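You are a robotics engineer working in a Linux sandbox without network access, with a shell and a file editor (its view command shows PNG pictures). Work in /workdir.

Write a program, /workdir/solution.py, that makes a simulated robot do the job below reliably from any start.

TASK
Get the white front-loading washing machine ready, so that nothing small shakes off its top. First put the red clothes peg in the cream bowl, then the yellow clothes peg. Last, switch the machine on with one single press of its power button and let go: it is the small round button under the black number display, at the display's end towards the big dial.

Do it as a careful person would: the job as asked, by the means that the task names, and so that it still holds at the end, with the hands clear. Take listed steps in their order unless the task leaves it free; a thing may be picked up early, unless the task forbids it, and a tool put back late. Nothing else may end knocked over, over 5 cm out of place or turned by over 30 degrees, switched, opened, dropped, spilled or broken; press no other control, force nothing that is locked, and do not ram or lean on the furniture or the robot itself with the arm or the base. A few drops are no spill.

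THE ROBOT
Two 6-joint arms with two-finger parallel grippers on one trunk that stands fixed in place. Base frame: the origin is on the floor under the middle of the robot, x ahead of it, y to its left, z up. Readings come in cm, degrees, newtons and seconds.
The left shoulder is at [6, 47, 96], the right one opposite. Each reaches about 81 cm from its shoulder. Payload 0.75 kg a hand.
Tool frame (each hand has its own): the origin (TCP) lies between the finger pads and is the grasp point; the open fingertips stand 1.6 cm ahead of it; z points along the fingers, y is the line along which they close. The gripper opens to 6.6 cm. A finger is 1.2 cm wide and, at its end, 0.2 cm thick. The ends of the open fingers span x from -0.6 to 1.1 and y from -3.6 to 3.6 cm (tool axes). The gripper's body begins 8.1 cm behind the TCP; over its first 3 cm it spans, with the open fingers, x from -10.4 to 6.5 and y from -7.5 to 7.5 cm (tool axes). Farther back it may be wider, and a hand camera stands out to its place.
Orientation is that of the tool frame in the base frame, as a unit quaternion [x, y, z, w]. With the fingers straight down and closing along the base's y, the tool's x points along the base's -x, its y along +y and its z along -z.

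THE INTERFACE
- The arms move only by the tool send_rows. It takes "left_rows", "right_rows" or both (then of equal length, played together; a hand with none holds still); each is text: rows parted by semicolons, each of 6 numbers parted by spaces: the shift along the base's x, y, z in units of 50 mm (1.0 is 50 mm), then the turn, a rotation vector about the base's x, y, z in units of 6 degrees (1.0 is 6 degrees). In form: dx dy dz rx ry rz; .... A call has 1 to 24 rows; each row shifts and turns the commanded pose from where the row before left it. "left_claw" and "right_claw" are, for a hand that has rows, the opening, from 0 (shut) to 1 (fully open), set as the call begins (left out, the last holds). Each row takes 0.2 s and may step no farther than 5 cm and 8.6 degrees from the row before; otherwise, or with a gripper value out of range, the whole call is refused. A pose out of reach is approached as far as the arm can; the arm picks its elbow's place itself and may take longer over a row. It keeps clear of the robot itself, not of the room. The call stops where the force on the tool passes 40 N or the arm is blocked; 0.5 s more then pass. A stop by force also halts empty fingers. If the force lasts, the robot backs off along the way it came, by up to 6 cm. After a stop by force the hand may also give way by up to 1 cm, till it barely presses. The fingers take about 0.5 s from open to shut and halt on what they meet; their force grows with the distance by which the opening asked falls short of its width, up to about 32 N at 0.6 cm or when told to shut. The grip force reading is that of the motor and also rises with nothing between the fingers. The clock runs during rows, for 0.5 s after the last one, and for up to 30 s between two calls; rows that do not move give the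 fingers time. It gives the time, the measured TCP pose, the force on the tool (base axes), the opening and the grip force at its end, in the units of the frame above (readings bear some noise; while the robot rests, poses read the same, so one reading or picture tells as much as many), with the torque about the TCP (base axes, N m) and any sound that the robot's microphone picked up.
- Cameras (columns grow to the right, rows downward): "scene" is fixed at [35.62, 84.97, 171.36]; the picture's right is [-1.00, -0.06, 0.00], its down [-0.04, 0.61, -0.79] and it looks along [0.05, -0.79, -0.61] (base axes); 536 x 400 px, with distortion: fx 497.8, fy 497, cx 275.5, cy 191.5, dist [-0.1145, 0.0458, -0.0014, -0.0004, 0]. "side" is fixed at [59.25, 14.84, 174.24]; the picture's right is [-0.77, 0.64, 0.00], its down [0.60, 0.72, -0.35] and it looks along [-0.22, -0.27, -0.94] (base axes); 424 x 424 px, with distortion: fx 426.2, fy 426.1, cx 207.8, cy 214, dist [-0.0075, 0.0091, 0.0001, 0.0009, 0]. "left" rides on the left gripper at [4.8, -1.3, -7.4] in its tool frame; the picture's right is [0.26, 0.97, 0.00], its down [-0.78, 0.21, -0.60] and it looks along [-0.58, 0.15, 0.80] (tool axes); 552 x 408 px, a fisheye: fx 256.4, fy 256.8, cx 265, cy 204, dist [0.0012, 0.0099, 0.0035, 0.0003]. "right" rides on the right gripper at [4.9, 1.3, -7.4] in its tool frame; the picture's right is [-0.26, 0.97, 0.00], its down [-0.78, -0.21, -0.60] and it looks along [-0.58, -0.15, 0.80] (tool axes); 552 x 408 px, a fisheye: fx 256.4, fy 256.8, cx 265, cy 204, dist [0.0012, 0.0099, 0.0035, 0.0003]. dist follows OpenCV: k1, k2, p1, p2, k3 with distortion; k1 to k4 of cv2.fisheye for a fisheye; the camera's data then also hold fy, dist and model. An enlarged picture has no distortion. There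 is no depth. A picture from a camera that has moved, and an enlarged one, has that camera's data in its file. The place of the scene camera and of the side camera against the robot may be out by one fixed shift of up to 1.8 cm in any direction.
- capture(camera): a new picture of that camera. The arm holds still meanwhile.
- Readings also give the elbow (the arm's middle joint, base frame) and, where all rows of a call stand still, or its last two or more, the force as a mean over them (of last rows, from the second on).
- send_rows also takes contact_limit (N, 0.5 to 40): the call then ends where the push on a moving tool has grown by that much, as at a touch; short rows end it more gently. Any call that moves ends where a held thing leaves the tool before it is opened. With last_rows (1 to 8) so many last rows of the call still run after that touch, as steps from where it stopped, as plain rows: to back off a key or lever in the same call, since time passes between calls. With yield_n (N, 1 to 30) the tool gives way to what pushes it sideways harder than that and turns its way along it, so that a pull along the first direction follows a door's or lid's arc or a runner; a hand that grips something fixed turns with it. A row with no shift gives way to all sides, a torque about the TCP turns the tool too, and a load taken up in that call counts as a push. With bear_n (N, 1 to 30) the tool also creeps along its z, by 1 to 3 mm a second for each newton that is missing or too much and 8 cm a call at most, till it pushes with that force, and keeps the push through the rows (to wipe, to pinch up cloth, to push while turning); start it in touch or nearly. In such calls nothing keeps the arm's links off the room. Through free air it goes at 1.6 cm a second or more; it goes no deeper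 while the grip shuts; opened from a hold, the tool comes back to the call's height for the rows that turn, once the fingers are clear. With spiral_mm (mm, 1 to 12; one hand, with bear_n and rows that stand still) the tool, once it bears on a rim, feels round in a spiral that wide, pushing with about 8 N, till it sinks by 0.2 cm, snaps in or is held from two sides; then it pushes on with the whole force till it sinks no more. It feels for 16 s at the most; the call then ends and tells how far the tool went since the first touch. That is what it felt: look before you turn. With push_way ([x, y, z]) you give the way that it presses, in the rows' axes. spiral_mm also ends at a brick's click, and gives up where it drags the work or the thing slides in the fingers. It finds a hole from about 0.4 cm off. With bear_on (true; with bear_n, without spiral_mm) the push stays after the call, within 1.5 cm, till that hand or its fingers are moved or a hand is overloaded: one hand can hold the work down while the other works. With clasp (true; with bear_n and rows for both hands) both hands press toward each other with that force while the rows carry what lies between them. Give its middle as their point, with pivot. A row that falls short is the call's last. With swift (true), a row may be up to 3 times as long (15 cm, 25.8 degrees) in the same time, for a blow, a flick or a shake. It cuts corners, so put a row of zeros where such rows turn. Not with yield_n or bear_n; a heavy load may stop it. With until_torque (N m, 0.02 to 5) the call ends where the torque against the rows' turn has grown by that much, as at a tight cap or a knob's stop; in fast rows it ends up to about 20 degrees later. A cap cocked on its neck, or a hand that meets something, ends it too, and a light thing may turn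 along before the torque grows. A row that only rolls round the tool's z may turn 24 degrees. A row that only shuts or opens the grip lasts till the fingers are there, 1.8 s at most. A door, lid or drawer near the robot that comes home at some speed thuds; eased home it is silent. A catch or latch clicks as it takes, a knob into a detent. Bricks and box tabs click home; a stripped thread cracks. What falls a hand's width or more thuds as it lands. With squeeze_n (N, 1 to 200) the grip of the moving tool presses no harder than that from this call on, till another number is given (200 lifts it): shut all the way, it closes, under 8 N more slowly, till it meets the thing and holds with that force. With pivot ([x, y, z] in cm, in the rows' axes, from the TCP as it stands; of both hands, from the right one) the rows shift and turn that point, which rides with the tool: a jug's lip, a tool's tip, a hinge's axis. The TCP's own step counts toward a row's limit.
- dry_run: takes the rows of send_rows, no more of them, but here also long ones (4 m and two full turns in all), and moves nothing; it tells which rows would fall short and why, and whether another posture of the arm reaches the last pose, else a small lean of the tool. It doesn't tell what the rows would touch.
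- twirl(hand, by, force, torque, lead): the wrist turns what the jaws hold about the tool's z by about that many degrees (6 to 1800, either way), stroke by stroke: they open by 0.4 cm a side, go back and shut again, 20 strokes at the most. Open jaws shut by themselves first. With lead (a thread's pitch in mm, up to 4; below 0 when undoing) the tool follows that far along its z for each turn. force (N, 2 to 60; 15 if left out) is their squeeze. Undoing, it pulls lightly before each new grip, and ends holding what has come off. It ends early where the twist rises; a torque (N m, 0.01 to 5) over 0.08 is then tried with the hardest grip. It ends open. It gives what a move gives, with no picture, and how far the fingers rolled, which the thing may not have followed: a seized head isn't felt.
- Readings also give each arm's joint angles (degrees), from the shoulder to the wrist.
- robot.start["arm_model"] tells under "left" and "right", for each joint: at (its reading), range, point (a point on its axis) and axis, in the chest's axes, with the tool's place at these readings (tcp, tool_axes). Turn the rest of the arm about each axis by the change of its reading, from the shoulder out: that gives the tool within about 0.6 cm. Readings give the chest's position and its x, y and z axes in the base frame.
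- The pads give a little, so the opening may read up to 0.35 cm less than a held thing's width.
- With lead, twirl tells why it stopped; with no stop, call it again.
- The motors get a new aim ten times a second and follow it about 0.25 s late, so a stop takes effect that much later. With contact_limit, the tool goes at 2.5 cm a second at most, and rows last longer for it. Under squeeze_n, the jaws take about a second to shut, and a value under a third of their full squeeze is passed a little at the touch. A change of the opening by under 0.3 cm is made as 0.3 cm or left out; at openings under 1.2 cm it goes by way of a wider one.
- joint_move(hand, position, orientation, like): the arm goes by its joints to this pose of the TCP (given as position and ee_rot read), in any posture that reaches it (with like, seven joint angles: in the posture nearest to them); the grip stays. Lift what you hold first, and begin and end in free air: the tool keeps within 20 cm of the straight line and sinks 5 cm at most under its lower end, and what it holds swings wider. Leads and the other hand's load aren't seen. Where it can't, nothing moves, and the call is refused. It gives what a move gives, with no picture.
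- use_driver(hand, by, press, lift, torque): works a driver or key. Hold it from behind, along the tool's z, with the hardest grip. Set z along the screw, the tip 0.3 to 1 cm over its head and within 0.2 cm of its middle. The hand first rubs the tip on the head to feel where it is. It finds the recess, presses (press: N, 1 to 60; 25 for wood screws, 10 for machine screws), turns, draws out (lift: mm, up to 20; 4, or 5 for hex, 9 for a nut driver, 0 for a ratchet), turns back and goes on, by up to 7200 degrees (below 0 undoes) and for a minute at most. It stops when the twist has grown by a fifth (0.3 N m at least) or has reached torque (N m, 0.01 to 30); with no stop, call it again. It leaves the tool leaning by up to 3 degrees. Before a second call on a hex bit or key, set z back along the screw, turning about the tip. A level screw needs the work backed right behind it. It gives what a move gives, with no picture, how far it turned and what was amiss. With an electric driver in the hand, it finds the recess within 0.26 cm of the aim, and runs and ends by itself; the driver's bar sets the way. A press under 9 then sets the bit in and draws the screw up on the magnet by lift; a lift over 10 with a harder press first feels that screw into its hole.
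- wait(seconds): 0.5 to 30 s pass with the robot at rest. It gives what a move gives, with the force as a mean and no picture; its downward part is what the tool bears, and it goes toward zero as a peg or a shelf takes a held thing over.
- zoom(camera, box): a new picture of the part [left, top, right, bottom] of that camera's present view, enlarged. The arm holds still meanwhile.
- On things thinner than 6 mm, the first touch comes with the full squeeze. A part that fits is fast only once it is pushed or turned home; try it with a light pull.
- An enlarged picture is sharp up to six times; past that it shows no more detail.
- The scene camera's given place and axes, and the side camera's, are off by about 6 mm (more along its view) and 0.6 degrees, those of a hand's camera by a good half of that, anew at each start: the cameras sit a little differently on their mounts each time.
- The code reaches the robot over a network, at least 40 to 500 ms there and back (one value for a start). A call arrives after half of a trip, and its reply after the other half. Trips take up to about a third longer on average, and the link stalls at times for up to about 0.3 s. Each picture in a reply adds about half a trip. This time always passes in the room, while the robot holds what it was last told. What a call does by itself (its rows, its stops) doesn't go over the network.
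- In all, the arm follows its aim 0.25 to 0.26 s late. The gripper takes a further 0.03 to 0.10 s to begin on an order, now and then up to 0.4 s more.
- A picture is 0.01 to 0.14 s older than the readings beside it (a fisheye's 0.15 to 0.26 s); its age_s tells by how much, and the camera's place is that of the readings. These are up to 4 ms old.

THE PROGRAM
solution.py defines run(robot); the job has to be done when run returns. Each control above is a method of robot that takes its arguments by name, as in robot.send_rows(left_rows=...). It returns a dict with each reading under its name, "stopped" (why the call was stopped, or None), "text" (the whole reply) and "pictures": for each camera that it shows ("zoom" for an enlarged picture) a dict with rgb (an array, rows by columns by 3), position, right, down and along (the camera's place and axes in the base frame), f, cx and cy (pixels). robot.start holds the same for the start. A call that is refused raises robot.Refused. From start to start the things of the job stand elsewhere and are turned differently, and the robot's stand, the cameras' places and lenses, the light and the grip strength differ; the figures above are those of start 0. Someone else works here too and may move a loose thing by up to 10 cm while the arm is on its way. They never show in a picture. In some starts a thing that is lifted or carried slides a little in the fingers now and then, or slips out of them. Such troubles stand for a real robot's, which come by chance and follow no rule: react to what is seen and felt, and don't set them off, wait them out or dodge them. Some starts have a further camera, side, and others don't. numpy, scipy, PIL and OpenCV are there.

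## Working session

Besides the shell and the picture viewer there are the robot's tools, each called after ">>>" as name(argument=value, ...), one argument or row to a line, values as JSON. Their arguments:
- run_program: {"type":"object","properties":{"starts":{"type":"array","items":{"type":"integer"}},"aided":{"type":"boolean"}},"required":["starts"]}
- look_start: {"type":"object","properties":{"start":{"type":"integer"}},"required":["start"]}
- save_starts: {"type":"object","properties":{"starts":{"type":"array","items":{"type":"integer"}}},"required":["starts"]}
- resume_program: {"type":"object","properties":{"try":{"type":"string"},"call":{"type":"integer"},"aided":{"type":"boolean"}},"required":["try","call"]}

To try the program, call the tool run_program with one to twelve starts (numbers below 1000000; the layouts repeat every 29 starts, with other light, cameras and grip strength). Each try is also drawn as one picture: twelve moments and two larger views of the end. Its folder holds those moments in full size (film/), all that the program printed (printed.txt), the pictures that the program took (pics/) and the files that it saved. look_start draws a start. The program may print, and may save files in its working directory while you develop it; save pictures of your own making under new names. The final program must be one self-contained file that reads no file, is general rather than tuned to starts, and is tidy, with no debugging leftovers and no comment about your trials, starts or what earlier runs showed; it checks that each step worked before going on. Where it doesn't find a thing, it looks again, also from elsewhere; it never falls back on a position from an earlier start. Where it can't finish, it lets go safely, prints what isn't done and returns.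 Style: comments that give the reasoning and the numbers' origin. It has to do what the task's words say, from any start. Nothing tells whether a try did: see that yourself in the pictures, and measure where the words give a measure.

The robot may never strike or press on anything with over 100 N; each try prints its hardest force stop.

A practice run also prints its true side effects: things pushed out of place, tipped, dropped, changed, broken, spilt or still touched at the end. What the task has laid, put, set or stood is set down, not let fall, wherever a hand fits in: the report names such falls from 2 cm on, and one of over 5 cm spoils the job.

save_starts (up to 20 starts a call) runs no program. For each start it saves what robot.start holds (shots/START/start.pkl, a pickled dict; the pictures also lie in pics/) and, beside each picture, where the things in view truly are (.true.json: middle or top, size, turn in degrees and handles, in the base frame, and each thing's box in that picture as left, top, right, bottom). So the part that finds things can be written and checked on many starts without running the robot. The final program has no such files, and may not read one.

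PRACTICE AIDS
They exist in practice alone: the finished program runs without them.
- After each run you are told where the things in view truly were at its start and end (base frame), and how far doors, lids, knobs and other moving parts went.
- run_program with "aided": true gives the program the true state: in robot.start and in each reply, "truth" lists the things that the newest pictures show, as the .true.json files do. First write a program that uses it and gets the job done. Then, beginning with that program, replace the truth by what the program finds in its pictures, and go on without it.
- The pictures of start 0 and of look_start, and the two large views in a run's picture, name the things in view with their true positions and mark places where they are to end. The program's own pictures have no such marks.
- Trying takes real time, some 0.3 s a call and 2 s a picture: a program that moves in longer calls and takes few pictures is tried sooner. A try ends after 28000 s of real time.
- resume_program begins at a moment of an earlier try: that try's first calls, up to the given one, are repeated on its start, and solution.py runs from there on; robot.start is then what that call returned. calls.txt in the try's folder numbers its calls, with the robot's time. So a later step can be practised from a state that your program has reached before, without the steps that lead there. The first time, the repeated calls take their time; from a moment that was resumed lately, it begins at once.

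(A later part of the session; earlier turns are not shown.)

>>> run_program(
  starts=[18,23,25,26,27,28,29,34,48,50],
)

```text
start 18: the program ran to its end; ended at 174 s after 109 calls; force stops 0; side effects: clothes peg was let fall 2 cm into its place; clothes peg was let fall 3 cm into its place; picture: runs/021_start18/film.png
truly, at the start (base frame, cm): clothes peg middle [56.1, -26.3, 85.5], turned -77.0 degrees; crumb bowl middle [76.7, -26.9, 88.2], turned -23.0 degrees; clothes peg middle [62.1, -16.8, 85.5], turned 145.0 degrees; washing machine power button middle [46.2, -8.0, 76.0], slid to -0.0 (shut 0.0, open 0.2); clothes peg jaw middle [56.9, -26.2, 85.5], turned to -0.0 degrees (shut 0.0, open 14.0); right laundry drawer middle [57.9, -46.6, 129.6], slid to 0.0 (shut 0.0, open 21.8); clothes peg jaw middle [61.6, -17.4, 85.5], turned to -0.0 degrees (shut 0.0, open 14.0)
truly, at the end (base frame, cm): clothes peg middle [76.6, -27.0, 85.9], turned 20.0 degrees; crumb bowl middle [76.7, -26.9, 88.2], turned -23.0 degrees; clothes peg middle [76.6, -27.9, 86.3], turned -167.0 degrees; washing machine power button middle [46.2, -8.0, 76.0], slid to -0.0 (shut 0.0, open 0.2); washing machine start button middle [38.8, -15.5, 76.0], slid to -0.0 (shut 0.0, open 0.2); clothes peg jaw middle [76.6, -28.7, 86.3], turned to -0.0 degrees (shut 0.0, open 14.0); clothes peg jaw middle [76.5, -26.2, 85.9], turned to -0.0 degrees (shut 0.0, open 14.0); washing machine program dial middle [56.6, 3.5, 77.6], turned to 0.0 degrees (shut 0.0, open 315.0); right laundry drawer middle [57.9, -46.6, 129.6], slid to 0.0 (shut 0.0, open 21.8)
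truly, parts that move: washing machine power button slides from 0 (shut) to 2 (open) mm: -0 at the start, -0 to 1.8 on the way, -0 at the end; clothes peg jaw turns from 0 (shut) to 14 (open) degrees: -0 at the start, -0 to -0 on the way, -0 at the end; right laundry drawer slides from 0 (shut) to 218 (open) mm: 0 at the start, 0 to 0 on the way, 0 at the end; clothes peg jaw turns from 0 (shut) to 14 (open) degrees: -0 at the start, -0 to -0 on the way, -0 at the end; washing machine program dial turns from 0 (shut) to 315 (open) degrees: 0 at the start, 0 to 0 on the way, 0 at the end; washing machine start button slides from 0 (shut) to 2 (open) mm: -0 at the start, -0 to -0 on the way, -0 at the end; washing machine soap drawer slides from 0 (shut) to 200 (open) mm: 0 at the start, 0 to 0 on the way, 0 at the end; clothes peg jaw turns from 0 (shut) to 14 (open) degrees: -0 at the start, -0 to -0 on the way, -0 at the end
grasp r [ 56.9 -27.3] -78 [1.5, 0.0, 15.0, 0.0, 3.8] 0.0
   shut 0.99 True [0.03 0.02 0.22]
release 3.4 tilt 54 58.7
in r 5.2 
grasp y [ 62.3 -18.2] 144 [0.5, 185.0, 50.0, 0.0, 4.0] 0.0
   shut 1.19 True [0.02 0.02 0.26]
release 4.4 tilt 54 58.8
   at [-0.27  0.13  0.28]
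in y 5.6 [0.22 0.28 0.46]
  CALL 104 None click
   pressed 1 0.01 [-0.61 -0.03 -0.36]
lit 0.4
Both pegs are in the bowl, and the machine is on.
calls 109 views 37

start 23: the program ran to its end; ended at 121 s after 75 calls; force stops 0; side effects: none; picture: runs/021_start23/film.png
truly, at the start (base frame, cm): clothes peg middle [48.8, -26.8, 85.5], turned 166.0 degrees; crumb bowl middle [73.3, -25.3, 88.2], turned -100.0 degrees; clothes peg middle [58.6, -10.2, 85.5], turned 39.0 degrees; washing machine power button middle [39.2, -1.0, 76.0], slid to -0.0 (shut 0.0, open 0.2); clothes peg jaw middle [48.4, -27.6, 85.5], turned to -0.0 degrees (shut 0.0, open 14.0); right laundry drawer middle [50.8, -39.5, 129.6], slid to 0.0 (shut 0.0, open 21.8); clothes peg jaw middle [58.2, -9.5, 85.5], turned to -0.0 degrees (shut 0.0, open 14.0); washing machine start button middle [31.7, -8.4, 76.0], slid to -0.0 (shut 0.0, open 0.2); washing machine program dial middle [49.5, 10.6, 77.6], turned to 0.0 degrees (shut 0.0, open 315.0)
truly, at the end (base frame, cm): clothes peg middle [66.9, -30.9, 85.9], turned -163.0 degrees; crumb bowl middle [67.0, -30.9, 88.2], turned -101.0 degrees; clothes peg middle [59.2, -11.2, 85.5], turned 35.0 degrees; washing machine power button middle [39.2, -1.0, 76.0], slid to -0.0 (shut 0.0, open 0.2); clothes peg jaw middle [67.0, -31.7, 85.9], turned to -0.0 degrees (shut 0.0, open 14.0); clothes peg jaw middle [58.9, -10.4, 85.5], turned to -0.0 degrees (shut 0.0, open 14.0); washing machine start button middle [31.7, -8.4, 76.0], slid to -0.0 (shut 0.0, open 0.2); right laundry drawer middle [50.8, -39.5, 129.6], slid to 0.0 (shut 0.0, open 21.8); washing machine program dial middle [49.5, 10.6, 77.6], turned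 to 0.0 degrees (shut 0.0, open 315.0)
truly, parts that move: washing machine power button slides from 0 (shut) to 2 (open) mm: -0 at the start, -0 to -0 on the way, -0 at the end; clothes peg jaw turns from 0 (shut) to 14 (open) degrees: -0 at the start, -0 to -0 on the way, -0 at the end; right laundry drawer slides from 0 (shut) to 218 (open) mm: 0 at the start, 0 to 0 on the way, 0 at the end; clothes peg jaw turns from 0 (shut) to 14 (open) degrees: -0 at the start, -0 to -0 on the way, -0 at the end; washing machine start button slides from 0 (shut) to 2 (open) mm: -0 at the start, -0 to -0 on the way, -0 at the end; washing machine program dial turns from 0 (shut) to 315 (open) degrees: 0 at the start, 0 to 0 on the way, 0 at the end; clothes peg jaw turns from 0 (shut) to 14 (open) degrees: -0 at the start, -0 to -0 on the way, -0 at the end; clothes peg jaw turns from 0 (shut) to 14 (open) degrees: -0 at the start, -0 to -0 on the way, -0 at the end
bowl [ 73.04 -28.05] [ 67.14 -31.55] 0.5
grasp r [ 48.8 -27.8] 165 [0.5, 180.0, 30.0, 0.0, 3.8] 0.0
   shut 1.19 True [ 0.11 -0.28  0.1 ]
release 1.8 tilt 26 54.9
in r 6.3 
grasp y [ 58.9 -10.5] 38 [0.5, 0.0, 30.0, 0.0, 3.8] 0.0
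   shut 1.1 True [ 0.5  -0.58  0.12]
Trying again, since there is no free way for the right hand.
Trying again, since there is no free way for the right hand.
Trying again, since there is no free way for the right hand.
Trying again, since there is no free way for the right hand.
Trying again, since there is no free way for the right hand.
Trying again, since there is no free way for the right hand.
Trying again, since there is no free way for the right hand.
Stopped, since there is no free way for the right hand. Not done: the yellow peg is not in the bowl; the machine is not on.
calls 75 views 26

start 25: the program ran to its end; ended at 161 s after 112 calls; force stops 0; side effects: none; picture: runs/021_start25/film.png
truly, at the start (base frame, cm): clothes peg middle [46.9, -10.2, 85.5], turned 46.0 degrees; crumb bowl middle [64.0, -2.8, 88.2], turned -16.0 degrees; clothes peg middle [52.3, 8.0, 85.5], turned 169.0 degrees; washing machine power button middle [42.7, 2.6, 76.0], slid to -0.0 (shut 0.0, open 0.2); clothes peg jaw middle [46.4, -9.6, 85.5], turned to -0.0 degrees (shut 0.0, open 14.0); clothes peg jaw middle [52.0, 7.2, 85.5], turned to -0.0 degrees (shut 0.0, open 14.0); washing machine start button middle [35.3, -4.9, 76.0], slid to -0.0 (shut 0.0, open 0.2); washing powder box middle [67.6, 21.5, 97.5], turned -135.0 degrees; washing machine program dial middle [53.1, 14.1, 77.6], turned to 0.0 degrees (shut 0.0, open 315.0); right laundry drawer middle [54.4, -36.0, 129.6], slid to 0.0 (shut 0.0, open 21.8)
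truly, at the end (base frame, cm): clothes peg middle [58.4, -3.2, 85.9], turned 40.0 degrees; crumb bowl middle [57.7, -2.5, 88.2], turned -17.0 degrees; clothes peg middle [57.1, -1.8, 85.9], turned -136.0 degrees; washing machine power button middle [42.7, 2.6, 76.0], slid to -0.0 (shut 0.0, open 0.2); washing machine start button middle [35.3, -4.9, 76.0], slid to -0.0 (shut 0.0, open 0.2); washing machine program dial middle [53.1, 14.1, 77.6], turned to 0.0 degrees (shut 0.0, open 315.0); right laundry drawer middle [54.4, -36.0, 129.6], slid to 0.0 (shut 0.0, open 21.8); clothes peg jaw middle [56.5, -1.4, 86.3], turned to -0.0 degrees (shut 0.0, open 14.0); clothes peg jaw middle [58.0, -2.5, 85.9], turned to -0.0 degrees (shut 0.0, open 14.0); washing powder box middle [67.6, 21.5, 97.5], turned -135.0 degrees
truly, parts that move: washing machine power button slides from 0 (shut) to 2 (open) mm: -0 at the start, -0 to 1 on the way, -0 at the end; clothes peg jaw turns from 0 (shut) to 14 (open) degrees: -0 at the start, -0 to -0 on the way, -0 at the end; clothes peg jaw turns from 0 (shut) to 14 (open) degrees: -0 at the start, -0 to -0 on the way, -0 at the end; washing machine start button slides from 0 (shut) to 2 (open) mm: -0 at the start, -0 to -0 on the way, -0 at the end; washing machine program dial turns from 0 (shut) to 315 (open) degrees: 0 at the start, 0 to 0 on the way, 0 at the end; right laundry drawer slides from 0 (shut) to 218 (open) mm: 0 at the start, 0 to 0 on the way, 0 at the end; washing machine soap drawer slides from 0 (shut) to 200 (open) mm: 0 at the start, 0 to 0 on the way, 0 at the end; clothes peg jaw turns from 0 (shut) to 14 (open) degrees: -0 at the start, -0 to -0 on the way, -0 at the end
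bowl [63.94 -1.9 ] [57.94 -3.35] 0.49
bowl [57.94 -3.35] [58.19 -3.2 ] 0.47
grasp r [ 46.6 -10.7] 46 [0.5, 0.0, 30.0, 0.0, 3.8] 0.0
   shut 1.04 True [ 0.26 -0.07  0.23]
release 1.7 tilt 34 58.4
in r 6.1 
grasp y [52.2  6.4] 171 [0.5, 210.0, 50.0, 0.0, 4.7] 0.0
   shut 1.05 True [ 0.35 -0.31  0.14]
release 3.0 tilt 38 56.7
in y 10.8 [0.18 0.32 0.62]
  CALL 107 None click
   pressed 1 0.07 [-0.53  0.02 -0.31]
lit 0.42
Both pegs are in the bowl, and the machine is on.
calls 112 views 37

start 26: the program ran to its end; ended at 166 s after 106 calls; force stops 0; side effects: none; picture: runs/021_start26/film.png
truly, at the start (base frame, cm): clothes peg middle [47.5, -24.0, 85.5], turned 150.0 degrees; crumb bowl middle [72.1, -22.1, 88.2], turned -111.0 degrees; clothes peg middle [59.2, -4.1, 85.5], turned 176.0 degrees; washing machine power button middle [39.2, -1.0, 76.0], slid to -0.0 (shut 0.0, open 0.2); clothes peg jaw middle [47.0, -24.6, 85.5], turned to -0.0 degrees (shut 0.0, open 14.0); washing machine start button middle [31.7, -8.4, 76.0], slid to -0.0 (shut 0.0, open 0.2); right laundry drawer middle [50.8, -39.5, 129.6], slid to 0.0 (shut 0.0, open 21.8); washing machine program dial middle [49.5, 10.6, 77.6], turned to 0.0 degrees (shut 0.0, open 315.0); clothes peg jaw middle [59.0, -4.9, 85.5], turned to -0.0 degrees (shut 0.0, open 14.0)
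truly, at the end (base frame, cm): clothes peg middle [71.8, -21.2, 85.9], turned -162.0 degrees; crumb bowl middle [72.1, -22.1, 88.2], turned -111.0 degrees; clothes peg middle [72.4, -23.0, 86.6], turned -160.0 degrees; washing machine power button middle [39.2, -1.0, 76.0], slid to -0.0 (shut 0.0, open 0.2); washing machine start button middle [31.7, -8.4, 76.0], slid to -0.0 (shut 0.0, open 0.2); washing machine program dial middle [49.5, 10.6, 77.6], turned to 0.0 degrees (shut 0.0, open 315.0); right laundry drawer middle [50.8, -39.5, 129.6], slid to 0.0 (shut 0.0, open 21.8); clothes peg jaw middle [71.9, -22.0, 85.9], turned to -0.0 degrees (shut 0.0, open 14.0); clothes peg jaw middle [72.4, -23.3, 85.8], turned to -0.0 degrees (shut 0.0, open 14.0)
truly, parts that move: washing machine power button slides from 0 (shut) to 2 (open) mm: -0 at the start, -0 to 2 on the way, -0 at the end; clothes peg jaw turns from 0 (shut) to 14 (open) degrees: -0 at the start, -0 to -0 on the way, -0 at the end; washing machine start button slides from 0 (shut) to 2 (open) mm: -0 at the start, -0 to -0 on the way, -0 at the end; right laundry drawer slides from 0 (shut) to 218 (open) mm: 0 at the start, 0 to 0 on the way, 0 at the end; washing machine program dial turns from 0 (shut) to 315 (open) degrees: 0 at the start, 0 to 0 on the way, 0 at the end; clothes peg jaw turns from 0 (shut) to 14 (open) degrees: -0 at the start, -0 to -0 on the way, -0 at the end; clothes peg jaw turns from 0 (shut) to 14 (open) degrees: -0 at the start, -0 to -0 on the way, -0 at the end; clothes peg jaw turns from 0 (shut) to 14 (open) degrees: -0 at the start, -0 to -0 on the way, -0 at the end
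grasp r [ 48.2 -23.6] 151 [0.5, 180.0, 30.0, 0.0, 3.8] 0.0
   shut 1.15 True [-0.02 -0.17  0.06]
release 3.5 tilt 46 58.8
   at [-0.41 -0.15 -0.14]
in r 5.8 
grasp y [59.8 -3.5] 178 [0.5, 185.0, 50.0, 0.0, 4.0] 0.0
   shut 1.18 True [ 0.12 -0.14  0.13]
release 3.4 tilt 46 58.4
   at [-0.43 -0.24 -0.45]
in y 6.0 [0.28 0.3  0.48]
  CALL 101 None click
   pressed 1 0.15 [-0.84  0.04 -0.23]
lit 0.49
Both pegs are in the bowl, and the machine is on.
calls 106 views 36

start 27: the program ran to its end; ended at 190 s after 102 calls; force stops 0; side effects: none; picture: runs/021_start27/film.png
truly, at the start (base frame, cm): clothes peg middle [48.1, -29.4, 85.5], turned 15.0 degrees; crumb bowl middle [67.7, -19.6, 88.2], turned 103.0 degrees; clothes peg middle [52.2, -14.9, 85.5], turned -175.0 degrees; washing machine power button middle [39.2, -8.0, 76.0], slid to -0.0 (shut 0.0, open 0.2); right laundry drawer middle [50.8, -46.6, 129.6], slid to 0.0 (shut 0.0, open 21.8); clothes peg jaw middle [48.0, -28.6, 85.5], turned to -0.0 degrees (shut 0.0, open 14.0); clothes peg jaw middle [52.2, -15.7, 85.5], turned to -0.0 degrees (shut 0.0, open 14.0); washing machine start button middle [31.7, -15.5, 76.0], slid to -0.0 (shut 0.0, open 0.2); washing machine program dial middle [49.5, 3.5, 77.6], turned to 0.0 degrees (shut 0.0, open 315.0); washing powder box middle [67.2, 3.5, 97.5], turned -135.0 degrees
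truly, at the end (base frame, cm): clothes peg middle [67.8, -20.0, 85.9], turned 22.0 degrees; crumb bowl middle [67.7, -19.6, 88.2], turned 103.0 degrees; clothes peg middle [67.5, -19.2, 86.9], turned -154.0 degrees; washing machine power button middle [39.2, -8.0, 76.0], slid to -0.0 (shut 0.0, open 0.2); washing machine start button middle [31.7, -15.5, 76.0], slid to -0.0 (shut 0.0, open 0.2); clothes peg jaw middle [67.7, -20.0, 87.0], turned to -0.0 degrees (shut 0.0, open 14.0); clothes peg jaw middle [67.6, -19.2, 85.9], turned to -0.0 degrees (shut 0.0, open 14.0); washing machine program dial middle [49.5, 3.5, 77.6], turned to 0.0 degrees (shut 0.0, open 315.0); right laundry drawer middle [50.8, -46.6, 129.6], slid to 0.0 (shut 0.0, open 21.8); washing powder box middle [67.2, 3.5, 97.5], turned -135.0 degrees
truly, parts that move: washing machine power button slides from 0 (shut) to 2 (open) mm: -0 at the start, -0 to 2 on the way, -0 at the end; right laundry drawer slides from 0 (shut) to 218 (open) mm: 0 at the start, 0 to 0 on the way, 0 at the end; clothes peg jaw turns from 0 (shut) to 14 (open) degrees: -0 at the start, -0 to -0 on the way, -0 at the end; clothes peg jaw turns from 0 (shut) to 14 (open) degrees: -0 at the start, -0 to -0 on the way, -0 at the end; washing machine start button slides from 0 (shut) to 2 (open) mm: -0 at the start, -0 to -0 on the way, -0 at the end; washing machine program dial turns from 0 (shut) to 315 (open) degrees: 0 at the start, 0 to 0 on the way, 0 at the end; washing machine soap drawer slides from 0 (shut) to 200 (open) mm: 0 at the start, 0 to 0 on the way, 0 at the end; clothes peg jaw turns from 0 (shut) to 14 (open) degrees: -0 at the start, -0 to -0 on the way, -0 at the end
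grasp r [ 48.1 -27.3] 18 [0.5, 0.0, 30.0, 0.0, 3.8] 0.0
   shut 1.04 True [ 0.32 -0.54  0.16]
release 1.7 tilt 34 57.6
in r 6.0 
grasp y [ 51.2 -13.7] -173 [0.5, 180.0, 30.0, 0.0, 3.8] 0.0
   shut 1.16 True [ 0.11 -0.24  0.16]
release 2.4 tilt 32 57.6
in y 6.8 [0.29 0.31 0.53]
  CALL 97 None click
   pressed 1 0.06 [-0.47  0.1  -0.27]
lit 0.42
Both pegs are in the bowl, and the machine is on.
calls 102 views 34

start 28: the program ran to its end; ended at 161 s after 111 calls; force stops 0; side effects: none; picture: runs/021_start28/film.png
truly, at the start (base frame, cm): clothes peg middle [39.2, -16.7, 85.5], turned 62.0 degrees; crumb bowl middle [56.8, -9.1, 88.2], turned -57.0 degrees; clothes peg middle [43.0, -6.0, 85.5], turned -150.0 degrees; washing machine power button middle [39.2, -1.0, 76.0], slid to -0.0 (shut 0.0, open 0.2); clothes peg jaw middle [38.6, -16.2, 85.5], turned to -0.0 degrees (shut 0.0, open 14.0); clothes peg jaw middle [43.3, -6.8, 85.5], turned to -0.0 degrees (shut 0.0, open 14.0); right laundry drawer middle [50.8, -39.5, 129.6], slid to 0.0 (shut 0.0, open 21.8); washing machine start button middle [31.7, -8.4, 76.0], slid to -0.0 (shut 0.0, open 0.2); washing machine program dial middle [49.5, 10.6, 77.6], turned to 0.0 degrees (shut 0.0, open 315.0); washing powder box middle [64.0, 18.0, 97.5], turned -135.0 degrees
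truly, at the end (base frame, cm): clothes peg middle [57.0, -9.7, 85.9], turned 35.0 degrees; crumb bowl middle [56.8, -9.1, 88.2], turned -57.0 degrees; clothes peg middle [56.8, -8.8, 86.9], turned -138.0 degrees; washing machine power button middle [39.2, -1.0, 76.0], slid to -0.0 (shut 0.0, open 0.2); clothes peg jaw middle [57.2, -9.5, 87.0], turned to -0.0 degrees (shut 0.0, open 14.0); clothes peg jaw middle [56.6, -8.9, 85.9], turned to -0.0 degrees (shut 0.0, open 14.0); washing machine start button middle [31.7, -8.4, 76.0], slid to -0.0 (shut 0.0, open 0.2); washing machine program dial middle [49.5, 10.6, 77.6], turned to 0.0 degrees (shut 0.0, open 315.0); right laundry drawer middle [50.8, -39.5, 129.6], slid to 0.0 (shut 0.0, open 21.8); washing powder box middle [64.0, 18.0, 97.5], turned -135.0 degrees
truly, parts that move: washing machine power button slides from 0 (shut) to 2 (open) mm: -0 at the start, -0 to 1.7 on the way, -0 at the end; clothes peg jaw turns from 0 (shut) to 14 (open) degrees: -0 at the start, -0 to -0 on the way, -0 at the end; clothes peg jaw turns from 0 (shut) to 14 (open) degrees: -0 at the start, -0 to -0 on the way, -0 at the end; right laundry drawer slides from 0 (shut) to 218 (open) mm: 0 at the start, 0 to 0 on the way, 0 at the end; washing machine start button slides from 0 (shut) to 2 (open) mm: -0 at the start, -0 to -0 on the way, -0 at the end; washing machine program dial turns from 0 (shut) to 315 (open) degrees: 0 at the start, 0 to 0 on the way, 0 at the end; washing machine soap drawer slides from 0 (shut) to 200 (open) mm: 0 at the start, 0 to 0 on the way, 0 at the end; clothes peg jaw turns from 0 (shut) to 14 (open) degrees: -0 at the start, -0 to -0 on the way, -0 at the end
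grasp r [ 39.  -16.3] 62 [0.5, 0.0, 30.0, 0.0, 3.8] 0.0
   shut 1.08 True [ 0.31 -0.06  0.12]
release 1.6 tilt 28 55.4
in r 6.8 
Trying again, since the yellow peg can't be reached.
in y 0.0 [0.2  0.24 0.28]
in y 0.0 [0.21 0.25 0.3 ]
grasp y [43.4 -6.2] -152 [0.5, 180.0, 30.0, 0.0, 3.8] 0.0
   shut 1.21 True [ 0.37 -0.02  0.08]
release 2.3 tilt 30 54.3
in y 7.7 [0.25 0.29 0.48]
  CALL 106 None click
   pressed 1 0.05 [-0.71 -0.16 -0.28]
lit 0.44
Both pegs are in the bowl, and the machine is on.
calls 111 views 39

start 29: the program ran to its end; ended at 179 s after 105 calls; force stops 0; side effects: none; picture: runs/021_start29/film.png
truly, at the start (base frame, cm): clothes peg middle [51.2, -25.0, 85.5], turned 23.0 degrees; crumb bowl middle [66.3, -9.3, 88.2], turned 51.0 degrees; clothes peg middle [51.8, -5.5, 85.5], turned 17.0 degrees; clothes peg jaw middle [51.0, -24.2, 85.5], turned to -0.0 degrees (shut 0.0, open 14.0); clothes peg jaw middle [51.6, -4.7, 85.5], turned to -0.0 degrees (shut 0.0, open 14.0); washing machine start button middle [35.3, -11.9, 76.0], slid to -0.0 (shut 0.0, open 0.2); right laundry drawer middle [54.4, -43.1, 129.6], slid to 0.0 (shut 0.0, open 21.8); washing machine program dial middle [53.1, 7.0, 77.6], turned to 0.0 degrees (shut 0.0, open 315.0); washing powder box middle [69.1, 12.9, 97.5], turned -135.0 degrees
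truly, at the end (base frame, cm): clothes peg middle [67.0, -10.2, 85.9], turned 32.0 degrees; crumb bowl middle [66.3, -9.3, 88.2], turned 51.0 degrees; clothes peg middle [66.3, -9.1, 85.9], turned 25.0 degrees; washing machine power button middle [42.7, -4.5, 76.0], slid to -0.0 (shut 0.0, open 0.2); washing machine start button middle [35.3, -11.9, 76.0], slid to -0.0 (shut 0.0, open 0.2); clothes peg jaw middle [66.7, -9.4, 85.9], turned to -0.0 degrees (shut 0.0, open 14.0); washing machine program dial middle [53.1, 7.0, 77.6], turned to 0.0 degrees (shut 0.0, open 315.0); clothes peg jaw middle [66.1, -8.3, 85.9], turned to -0.0 degrees (shut 0.0, open 14.0); right laundry drawer middle [54.4, -43.1, 129.6], slid to 0.0 (shut 0.0, open 21.8)
truly, parts that move: clothes peg jaw turns from 0 (shut) to 14 (open) degrees: -0 at the start, -0 to -0 on the way, -0 at the end; clothes peg jaw turns from 0 (shut) to 14 (open) degrees: -0 at the start, -0 to -0 on the way, -0 at the end; washing machine start button slides from 0 (shut) to 2 (open) mm: -0 at the start, -0 to -0 on the way, -0 at the end; right laundry drawer slides from 0 (shut) to 218 (open) mm: 0 at the start, 0 to 0 on the way, 0 at the end; washing machine program dial turns from 0 (shut) to 315 (open) degrees: 0 at the start, 0 to 0 on the way, 0 at the end; washing machine power button slides from 0 (shut) to 2 (open) mm: -0 at the start, -0 to 1 on the way, -0 at the end; washing machine soap drawer slides from 0 (shut) to 200 (open) mm: 0 at the start, 0 to 0 on the way, 0 at the end; clothes peg jaw turns from 0 (shut) to 14 (open) degrees: -0 at the start, -0 to -0 on the way, -0 at the end
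grasp r [ 51.4 -25. ] 23 [0.5, 0.0, 30.0, 0.0, 3.8] 0.0
   shut 1.05 True [ 0.22 -0.33  0.18]
release 2.8 tilt 46 58.7
   at [-0.4  -0.11 -0.45]
in r 5.1 
grasp y [52.1 -5.4] 17 [0.5, 0.0, 35.0, 0.0, 3.8] 0.0
   shut 1.05 True [ 0.14 -0.07  0.18]
release 2.9 tilt 46 58.6
in y 5.4 [0.23 0.28 0.52]
  CALL 100 None click
   pressed 1 0.01 [-0.65  0.01 -0.2 ]
lit 0.43
Both pegs are in the bowl, and the machine is on.
calls 105 views 35

start 34: the program ran to its end; ended at 158 s after 109 calls; force stops 1, the hardest at 40 N; side effects: none; picture: runs/021_start34/film.png
truly, at the start (base frame, cm): clothes peg middle [52.1, -29.0, 85.5], turned -136.0 degrees; crumb bowl middle [72.5, -21.2, 88.2], turned -128.0 degrees; clothes peg middle [66.8, -9.4, 85.5], turned -164.0 degrees; washing machine power button middle [42.7, -4.5, 76.0], slid to -0.0 (shut 0.0, open 0.2); washing machine start button middle [35.3, -11.9, 76.0], slid to -0.0 (shut 0.0, open 0.2); clothes peg jaw middle [52.5, -29.7, 85.5], turned to -0.0 degrees (shut 0.0, open 14.0); right laundry drawer middle [54.4, -43.1, 129.6], slid to 0.0 (shut 0.0, open 21.8); washing machine program dial middle [53.1, 7.0, 77.6], turned to 0.0 degrees (shut 0.0, open 315.0)
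truly, at the end (base frame, cm): clothes peg middle [72.4, -21.0, 85.9], turned -148.0 degrees; crumb bowl middle [72.5, -21.2, 88.2], turned -128.0 degrees; clothes peg middle [72.1, -19.3, 86.3], turned -161.0 degrees; washing machine power button middle [42.7, -4.5, 76.0], slid to -0.0 (shut 0.0, open 0.2); washing machine start button middle [35.3, -11.9, 76.0], slid to -0.0 (shut 0.0, open 0.2); washing machine program dial middle [53.1, 7.0, 77.6], turned to 0.0 degrees (shut 0.0, open 315.0); clothes peg jaw middle [72.1, -20.0, 86.6], turned to -0.0 degrees (shut 0.0, open 14.0); right laundry drawer middle [54.4, -43.1, 129.6], slid to 0.0 (shut 0.0, open 21.8); clothes peg jaw middle [72.7, -21.8, 85.9], turned to -0.0 degrees (shut 0.0, open 14.0)
truly, parts that move: washing machine power button slides from 0 (shut) to 2 (open) mm: -0 at the start, -0 to 1.4 on the way, -0 at the end; washing machine start button slides from 0 (shut) to 2 (open) mm: -0 at the start, -0 to -0 on the way, -0 at the end; clothes peg jaw turns from 0 (shut) to 14 (open) degrees: -0 at the start, -0 to -0 on the way, -0 at the end; right laundry drawer slides from 0 (shut) to 218 (open) mm: 0 at the start, 0 to 0 on the way, 0 at the end; washing machine program dial turns from 0 (shut) to 315 (open) degrees: 0 at the start, 0 to 0 on the way, 0 at the end; clothes peg jaw turns from 0 (shut) to 14 (open) degrees: -0 at the start, -0 to -0 on the way, -0 at the end; clothes peg jaw turns from 0 (shut) to 14 (open) degrees: -0 at the start, -0 to -0 on the way, -0 at the end; washing machine soap drawer slides from 0 (shut) to 200 (open) mm: 0 at the start, 0 to 0 on the way, 0 at the end
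bowl [ 72.34 -22.45] [ 73.09 -19.95] 0.61
grasp r [ 52.7 -28.3] -134 [0.5, 175.0, 35.0, 0.0, 4.0] 0.0
   shut 1.13 True [ 0.15 -0.23  0.2 ]
release 3.4 tilt 46 59.0
   at [-0.29 -0.21 -0.26]
  CALL 48 stopped in row 2 (right hand): the force on the tool passed its limit  None
in r 7.0 
grasp y [66.8 -8.4] -163 [0.5, 180.0, 50.0, 0.0, 3.8] 0.0
   shut 1.19 True [ 0.07 -0.15  0.18]
release 3.4 tilt 46 59.0
in y 8.1 [0.24 0.29 0.46]
  CALL 104 None click
   pressed 1 0.05 [-0.64  0.08 -0.25]
lit 0.45
Both pegs are in the bowl, and the machine is on.
calls 109 views 36

start 48: the program ran to its end; ended at 173 s after 106 calls; force stops 1, the hardest at 40 N; side effects: none; picture: runs/021_start48/film.png
truly, at the start (base frame, cm): clothes peg middle [45.0, -22.9, 85.5], turned 47.0 degrees; crumb bowl middle [62.3, -8.3, 88.2], turned 130.0 degrees; clothes peg middle [57.3, 4.5, 85.5], turned -121.0 degrees; washing machine power button middle [42.7, -4.5, 76.0], slid to -0.0 (shut 0.0, open 0.2); clothes peg jaw middle [44.5, -22.2, 85.5], turned to -0.0 degrees (shut 0.0, open 14.0); right laundry drawer middle [54.4, -43.1, 129.6], slid to 0.0 (shut 0.0, open 21.8); washing machine start button middle [35.3, -11.9, 76.0], slid to -0.0 (shut 0.0, open 0.2); clothes peg jaw middle [57.9, 3.9, 85.5], turned to -0.0 degrees (shut 0.0, open 14.0); washing machine program dial middle [53.1, 7.0, 77.6], turned to 0.0 degrees (shut 0.0, open 315.0); washing powder box middle [67.5, 14.6, 97.5], turned -135.0 degrees
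truly, at the end (base frame, cm): clothes peg middle [63.8, -7.6, 85.9], turned 31.0 degrees; crumb bowl middle [63.6, -7.1, 88.2], turned 128.0 degrees; clothes peg middle [64.6, -7.9, 86.8], turned -135.0 degrees; washing machine power button middle [42.7, -4.5, 76.0], slid to -0.0 (shut 0.0, open 0.2); washing machine start button middle [35.3, -11.9, 76.0], slid to -0.0 (shut 0.0, open 0.2); clothes peg jaw middle [64.9, -8.3, 86.1], turned to -0.0 degrees (shut 0.0, open 14.0); clothes peg jaw middle [63.5, -6.8, 85.9], turned to -0.0 degrees (shut 0.0, open 14.0); right laundry drawer middle [54.4, -43.1, 129.6], slid to 0.0 (shut 0.0, open 21.8); washing machine program dial middle [53.1, 7.0, 77.6], turned to 0.0 degrees (shut 0.0, open 315.0); washing powder box middle [67.5, 14.6, 97.5], turned -135.0 degrees
truly, parts that move: washing machine power button slides from 0 (shut) to 2 (open) mm: -0 at the start, -0 to 2 on the way, -0 at the end; clothes peg jaw turns from 0 (shut) to 14 (open) degrees: -0 at the start, -0 to -0 on the way, -0 at the end; right laundry drawer slides from 0 (shut) to 218 (open) mm: 0 at the start, 0 to 0 on the way, 0 at the end; washing machine start button slides from 0 (shut) to 2 (open) mm: -0 at the start, -0 to -0 on the way, -0 at the end; clothes peg jaw turns from 0 (shut) to 14 (open) degrees: -0 at the start, -0 to -0 on the way, -0 at the end; washing machine program dial turns from 0 (shut) to 315 (open) degrees: 0 at the start, 0 to 0 on the way, 0 at the end; washing machine soap drawer slides from 0 (shut) to 200 (open) mm: 0 at the start, 0 to 0 on the way, 0 at the end; clothes peg jaw turns from 0 (shut) to 14 (open) degrees: -0 at the start, -0 to -0 on the way, -0 at the end
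grasp r [ 44.9 -22.1] 50 [0.5, 0.0, 30.0, 0.0, 3.8] 0.0
   shut 0.96 True [0.14 0.08 0.01]
release 1.6 tilt 34 58.1
  CALL 44 stopped in row 7 (right hand): the force on the tool passed its limit  None
in r 7.4 
grasp y [56.6  4.2] -120 [0.5, 140.0, 50.0, 0.0, 5.0] 0.0
   shut 1.13 True [0.14 0.05 0.1 ]
release 3.0 tilt 38 56.7
   at [0.05 0.08 0.72]
in y 7.7 [0.19 0.26 0.52]
  CALL 101 None click
   pressed 1 0.05 [-0.43  0.01 -0.21]
lit 0.43
Both pegs are in the bowl, and the machine is on.
calls 106 views 31

start 50: the program ran to its end; ended at 167 s after 107 calls; force stops 0; side effects: none; picture: runs/021_start50/film.png
truly, at the start (base frame, cm): clothes peg middle [52.1, -28.0, 85.5], turned 106.0 degrees; crumb bowl middle [64.0, -15.9, 88.2], turned 27.0 degrees; clothes peg middle [58.5, -3.4, 85.5], turned 6.0 degrees; washing machine power button middle [39.2, -1.0, 76.0], slid to -0.0 (shut 0.0, open 0.2); right laundry drawer middle [50.8, -39.5, 129.6], slid to 0.0 (shut 0.0, open 21.8); clothes peg jaw middle [51.2, -28.1, 85.5], turned to -0.0 degrees (shut 0.0, open 14.0); washing machine start button middle [31.7, -8.4, 76.0], slid to -0.0 (shut 0.0, open 0.2); washing machine program dial middle [49.5, 10.6, 77.6], turned to 0.0 degrees (shut 0.0, open 315.0); washing powder box middle [65.3, 8.7, 97.5], turned -135.0 degrees; clothes peg jaw middle [58.5, -2.6, 85.5], turned to -0.0 degrees (shut 0.0, open 14.0)
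truly, at the end (base frame, cm): clothes peg middle [63.5, -15.5, 86.0], turned -151.0 degrees; crumb bowl middle [64.0, -15.9, 88.2], turned 27.0 degrees; clothes peg middle [64.0, -16.9, 86.8], turned 29.0 degrees; washing machine power button middle [39.2, -1.0, 76.0], slid to -0.0 (shut 0.0, open 0.2); clothes peg jaw middle [63.7, -16.2, 87.0], turned to -0.0 degrees (shut 0.0, open 14.0); clothes peg jaw middle [63.7, -16.3, 85.9], turned to -0.0 degrees (shut 0.0, open 14.0); washing machine start button middle [31.7, -8.4, 76.0], slid to -0.0 (shut 0.0, open 0.2); washing machine program dial middle [49.5, 10.6, 77.6], turned to 0.0 degrees (shut 0.0, open 315.0); right laundry drawer middle [50.8, -39.5, 129.6], slid to 0.0 (shut 0.0, open 21.8); washing powder box middle [65.3, 8.7, 97.5], turned -135.0 degrees
truly, parts that move: washing machine power button slides from 0 (shut) to 2 (open) mm: -0 at the start, -0 to 2 on the way, -0 at the end; right laundry drawer slides from 0 (shut) to 218 (open) mm: 0 at the start, 0 to 0 on the way, 0 at the end; clothes peg jaw turns from 0 (shut) to 14 (open) degrees: -0 at the start, -0 to -0 on the way, -0 at the end; washing machine start button slides from 0 (shut) to 2 (open) mm: -0 at the start, -0 to -0 on the way, -0 at the end; washing machine program dial turns from 0 (shut) to 315 (open) degrees: 0 at the start, 0 to 0 on the way, 0 at the end; clothes peg jaw turns from 0 (shut) to 14 (open) degrees: -0 at the start, -0 to -0 on the way, -0 at the end; clothes peg jaw turns from 0 (shut) to 14 (open) degrees: -0 at the start, -0 to -0 on the way, -0 at the end; washing machine soap drawer slides from 0 (shut) to 200 (open) mm: 0 at the start, 0 to 0 on the way, 0 at the end
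grasp r [ 51.5 -28.1] 106 [0.5, 180.0, 25.0, 0.0, 3.8] 0.0
   shut 1.12 True [ 0.11 -0.04  0.1 ]
release 1.8 tilt 26 57.6
in r 5.4 
grasp y [58.2 -3. ] 7 [0.5, 0.0, 50.0, 0.0, 3.0] 0.0
   shut 1.09 True [0.06 0.05 0.02]
release 2.9 tilt 40 54.1
in y 6.7 [0.28 0.3  0.49]
  CALL 102 None click
   pressed 1 0.02 [-0.52 -0.18 -0.31]
lit 0.38
Both pegs are in the bowl, and the machine is on.
calls 107 views 37
```

View /workdir/runs/021_start23/film.png

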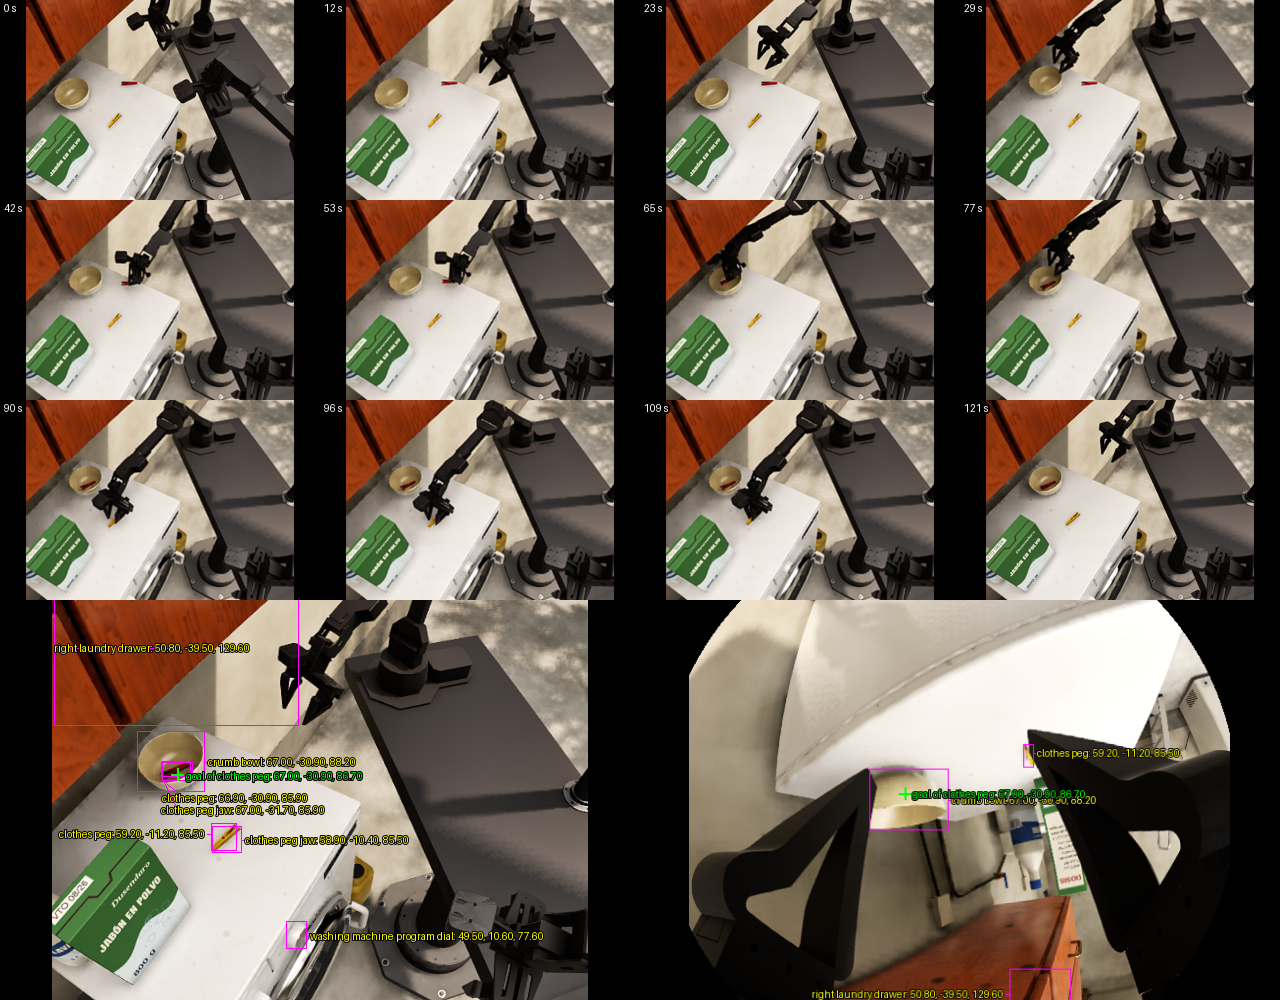

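```bash
cd /workdir/dev; cat dv.py mv.py ed.py; cat kin.py | head -80; cat kin2.py
```

```text
"""offline access to the program's parts and to logged views"""
import glob,pickle,numpy as np,cv2,types
from PIL import Image
S=types.ModuleType('S')
import sys; sys.modules['S']=S
exec(''.join(open(f).read() for f in sorted(glob.glob('/workdir/dev/src/*.py'))),S.__dict__)
np.set_printoptions(precision=2,suppress=True,linewidth=200)
def arm(side,mount):
    a=S.Arm.__new__(S.Arm);a.side=side;a.shoulder=S.SHOULDERS[side];a.offsets=np.zeros(6);a.mount=mount;a.sightings=[];a.touches=[];a.held=S.NOTHING;a.clicks=0;return a
def log(run): return pickle.load(open(f'/workdir/runs/{run}/views.pkl','rb'))
def view(a,l,logged=False):
    p=dict(l['pic']);p['rgb']=cv2.imdecode(p['rgb'],cv2.IMREAD_UNCHANGED)
    a.reading=S.Pose(*l['reading']);a.gap=l['gap']
    if logged:a.offsets=l['offsets']
    return a._view(p)
def sheet(ims,cols,out='/tmp/a.png',w=480,h=355):
    T=[]
    for i in ims:
        if i.ndim==2:i=np.dstack([np.clip(i,0,255).astype(np.uint8)]*3)
        k=min(w/i.shape[1],h/i.shape[0]);r=cv2.resize(i,None,fx=k,fy=k,interpolation=cv2.INTER_AREA if k<1 else cv2.INTER_CUBIC)[:h,:w]
        t=np.zeros((h,w,3),np.uint8);t[:r.shape[0],:r.shape[1]]=r;T.append(t)
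    while len(T)%cols:T.append(0*T[0])
    Image.fromarray(np.vstack([np.hstack(T[i:i+cols]) for i in range(0,len(T),cols)])).save(out)
def dots(im,px,col=(255,0,255),r=1):
    for q in np.reshape(px,(-1,2)):
        if np.all(np.abs(q)<5000):cv2.circle(im,tuple(np.round(q).astype(int).tolist()),r,col,-1)
def find(L,word):
    for l in L[::-1]:
        for t in l['truth'] or []:
            if word in t['name']:return t
from dv import *
import sys
from scipy.spatial.transform import Rotation as R
def show(run,lo,hi,side='right'):
    M=pickle.load(open(f'/workdir/runs/{run}/moves.pkl','rb'));L=log(run);a=arm(side,None);cmd=None
    for m in M:
        k=m['k'].get(side+'_rows')
        if not k:continue
        rows=np.array([r.split() for r in k.split(';')],float);p=S.Pose(np.array(m[side+'_position']),R.from_quat(m[side+'_ee_rot']).as_matrix())
        if lo<=m['n']<=hi:
            print(m['n'],len(rows),'d',rows[:,:3].sum(0)*5,'at',p.position,'tilt %.0f str %.1f'%(np.degrees(np.arccos(-p.axes[2,2])),a.stretch(p)),'F',m[side+'_force'],'gap',m[side+'_finger_gap'],'STOP' if m['stopped'] else '',m.get('heard') or '')
    for l in L:
        if lo<=l['n']<=hi and l['truth']:print(' view',l['n'],[(t['name'][:11],t['centre']) for t in l['truth'] if t['name'] in('crumb bowl','clothes peg')])
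if __name__=='__main__':show(sys.argv[1],int(sys.argv[2]),int(sys.argv[3]),*sys.argv[4:])
def sub(p,a,b):
    p='/workdir/dev/src/'+p;s=open(p).read();assert s.count(a)==1,(p,a,s.count(a));open(p,'w').write(s.replace(a,b))
def between(p,a,b,new):
    p='/workdir/dev/src/'+p;s=open(p).read();i=s.index(a);j=s.index(b,i) if b else len(s);open(p,'w').write(s[:i]+new+s[j:])
"""kinematic rehearsal of the planning on the true layouts (no pictures)"""
from dv import *
import lib,sys,time
from layouts import layout
from scipy.spatial import cKDTree,ConvexHull,Delaunay
class KArm(S.Arm):
    def __init__(s):
        s.side='right';s.shoulder=S.SHOULDERS['right'];s.offsets=np.zeros(6);s.held=S.NOTHING;s.gap=6.6;s.reading=s.command=S.SURVEY[-1];s.rows=0;s.touches=[];s.sightings=[];s.maxs=0
    def _send(s,poses,gap=None,**o):
        if gap is not None:s.gap=gap
        for p in poses:
            assert np.linalg.norm(p.position-s.command.position)<5 and np.linalg.norm(S.turn_between(s.command.axes,p.axes))<8.6
            r=p.shifted(-(s.sag(p) if p.position[2]>s.command.position[2] else .3)*S.UP) if np.any(p.position!=s.command.position) else s.reading
            s.command=p;s.reading=r;s.rows+=1;s.maxs=max(s.maxs,s.stretch(p))
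        return True
def carton(c):
    C=np.array([c+u*lib.U+v*lib.V+z*lib.Z for u in(-3,3) for v in(-8.5,8.5) for z in(0,8)]);out=[]
    G=np.stack(np.meshgrid(np.arange(20,110),np.arange(-50,50),[85]),-1).reshape(-1,3);G=G[S.on_machine(G)]
    for p in S.SURVEY:
        e=p.place(np.array([4.9,1.3,-7.4]));Q=e+(C-e)*((85-e[2])/(C[:,2]-e[2]))[:,None]
        out.append(G[Delaunay(Q[:,:2]).find_simplex(G[:,:2])>=0])
    return np.unique(np.vstack(out),axis=0)
def make(s):
    B,P,box,bt=layout(s);Q=[]
    for p,d in P:
        if all(np.linalg.norm(p-q[0])>3 for q in Q):Q.append((p,d))
    Q.sort(key=lambda q:np.linalg.norm(q[0]-S.SHOULDERS['right']))
    names=['red','yellow'] if len(Q)==2 else ['red' if np.linalg.norm(Q[0][0]-S.SHOULDERS['right'])<59 else 'yellow']
    bt=np.array([39.2,-1,76]) if bt is None else bt
    c=np.array(box['centre'])*[1,1,0]+[0,0,85] if box else bt*[1,1,0]+[0,0,85]+5*lib.U+31*lib.V
    a=KArm();t=S.Worktop(a);t.bowl=B;t.pegs={n:S.Pose(p,S.turn([0,0,S.heading_of(d)])) for n,(p,d) in zip(names,Q)}
    K=carton(c);t.carton=cKDTree(K[:,:2]) if len(K) else None
    return a,t

def rehearse(a,t):
    o=f'R{np.linalg.norm((t.bowl-a.shoulder)[:2]):.0f}';t0=time.time();ok=True
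    for c in list(t.pegs):
        try:
            st='bowl';t.travel(t.before_bowl(6,42),6.6)
            peg=t.pegs[c];o+=f' | {c[0]} d{S.apart(peg.position,t.bowl):.0f} R{S.apart(peg.position,a.shoulder):.0f}'
            st='grasp';g=S.choose_grasp(t,c);p=g.pose(peg);o+=f' a{g.along} sk{S.wrap(g.twist,180):.0f} t{g.tilt} l{g.lean} g{g.gap:.1f}'
            st='hover';t.travel(a.within_reach(g.hover(peg,S.HIGH_HOVER)),6.6);a.move(p);a.gap=1.0
            a.held=S.peg_in_hand(p,g,peg);del t.pegs[c]
            a.advance(3*g.way_out);st='bowl2';t.travel(t.before_bowl(6,42))
            st='rel';r,fall=S.Releases(t).best(a.held);m=r.place(a.held.mean(0))-t.bowl;o+=f' s{a.stretch(p):.1f} F{fall:.1f} r{np.hypot(*m[:2]):.1f} s{a.stretch(r):.1f} t{np.degrees(np.arccos(-r.axes[2,2])):.0f}'
            st='above';ab=a.within_reach(t.over_rim(r,2.5),max(a.stretch(r),S.EASY_REACH));t.travel(ab);a.move(r);a.held=S.NOTHING;a.gap=2.4;t.in_bowl.append(c)
            st='check';t.travel(t.before_bowl(3.5,42),6.6)
        except S.Trouble as e:o+=f' !!{st}: {e}';a.held=S.NOTHING;a.move(S.SURVEY[-1]);ok=False
    try:t.travel(S.around_right(36,25,97,40),6.6)
    except S.Trouble:o+=' !!withdraw';ok=False
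    return ok,o+f' ({time.time()-t0:.1f}s)'
if __name__=='__main__':
  for s in range(29):print(s,rehearse(*make(s))[1])
"""rehearsal with one thing moved at random"""
from kin import *
rng=np.random.default_rng(int(sys.argv[1]));n=0;bad=0
while n<int(sys.argv[2]):
    s=rng.integers(29);a,t=make(s);bt=layout(s)[3]
    if bt is None or len(t.pegs)<2:continue
    what=rng.choice(['bowl','red','yellow']);d=rng.uniform(4,10)*S.level(rng.uniform(0,360))
    if what=='bowl':t.bowl=t.bowl+d;p=t.bowl;m=4
    else:t.pegs[what]=S.Pose(t.pegs[what].position+d,t.pegs[what].axes);p=t.pegs[what].position;m=1.5
    u,v=(p-bt)@lib.U,(p-bt)@lib.V
    if not(0.5+m<u<55-m and -14.5+m<v<45.5-m):continue
    if min(np.linalg.norm((q.place(S.grid([3.6,0,0],.4))-t.bowl)[:,:2],axis=1).min() for q in t.pegs.values())<6.3:continue
    if S.apart(*[q.position for q in t.pegs.values()])<3:continue
    if t.carton is not None and t.carton.query(p[:2])[0]<(7.3 if what=='bowl' else 2):continue
    n+=1;ok,o=rehearse(a,t)
    if not ok or 'F5' in o or 'F4' in o or 'F6' in o:bad+=1;print(s,what,o.replace('the ','').replace(" peg can't be reached",''))
print(bad,'of',n)
```

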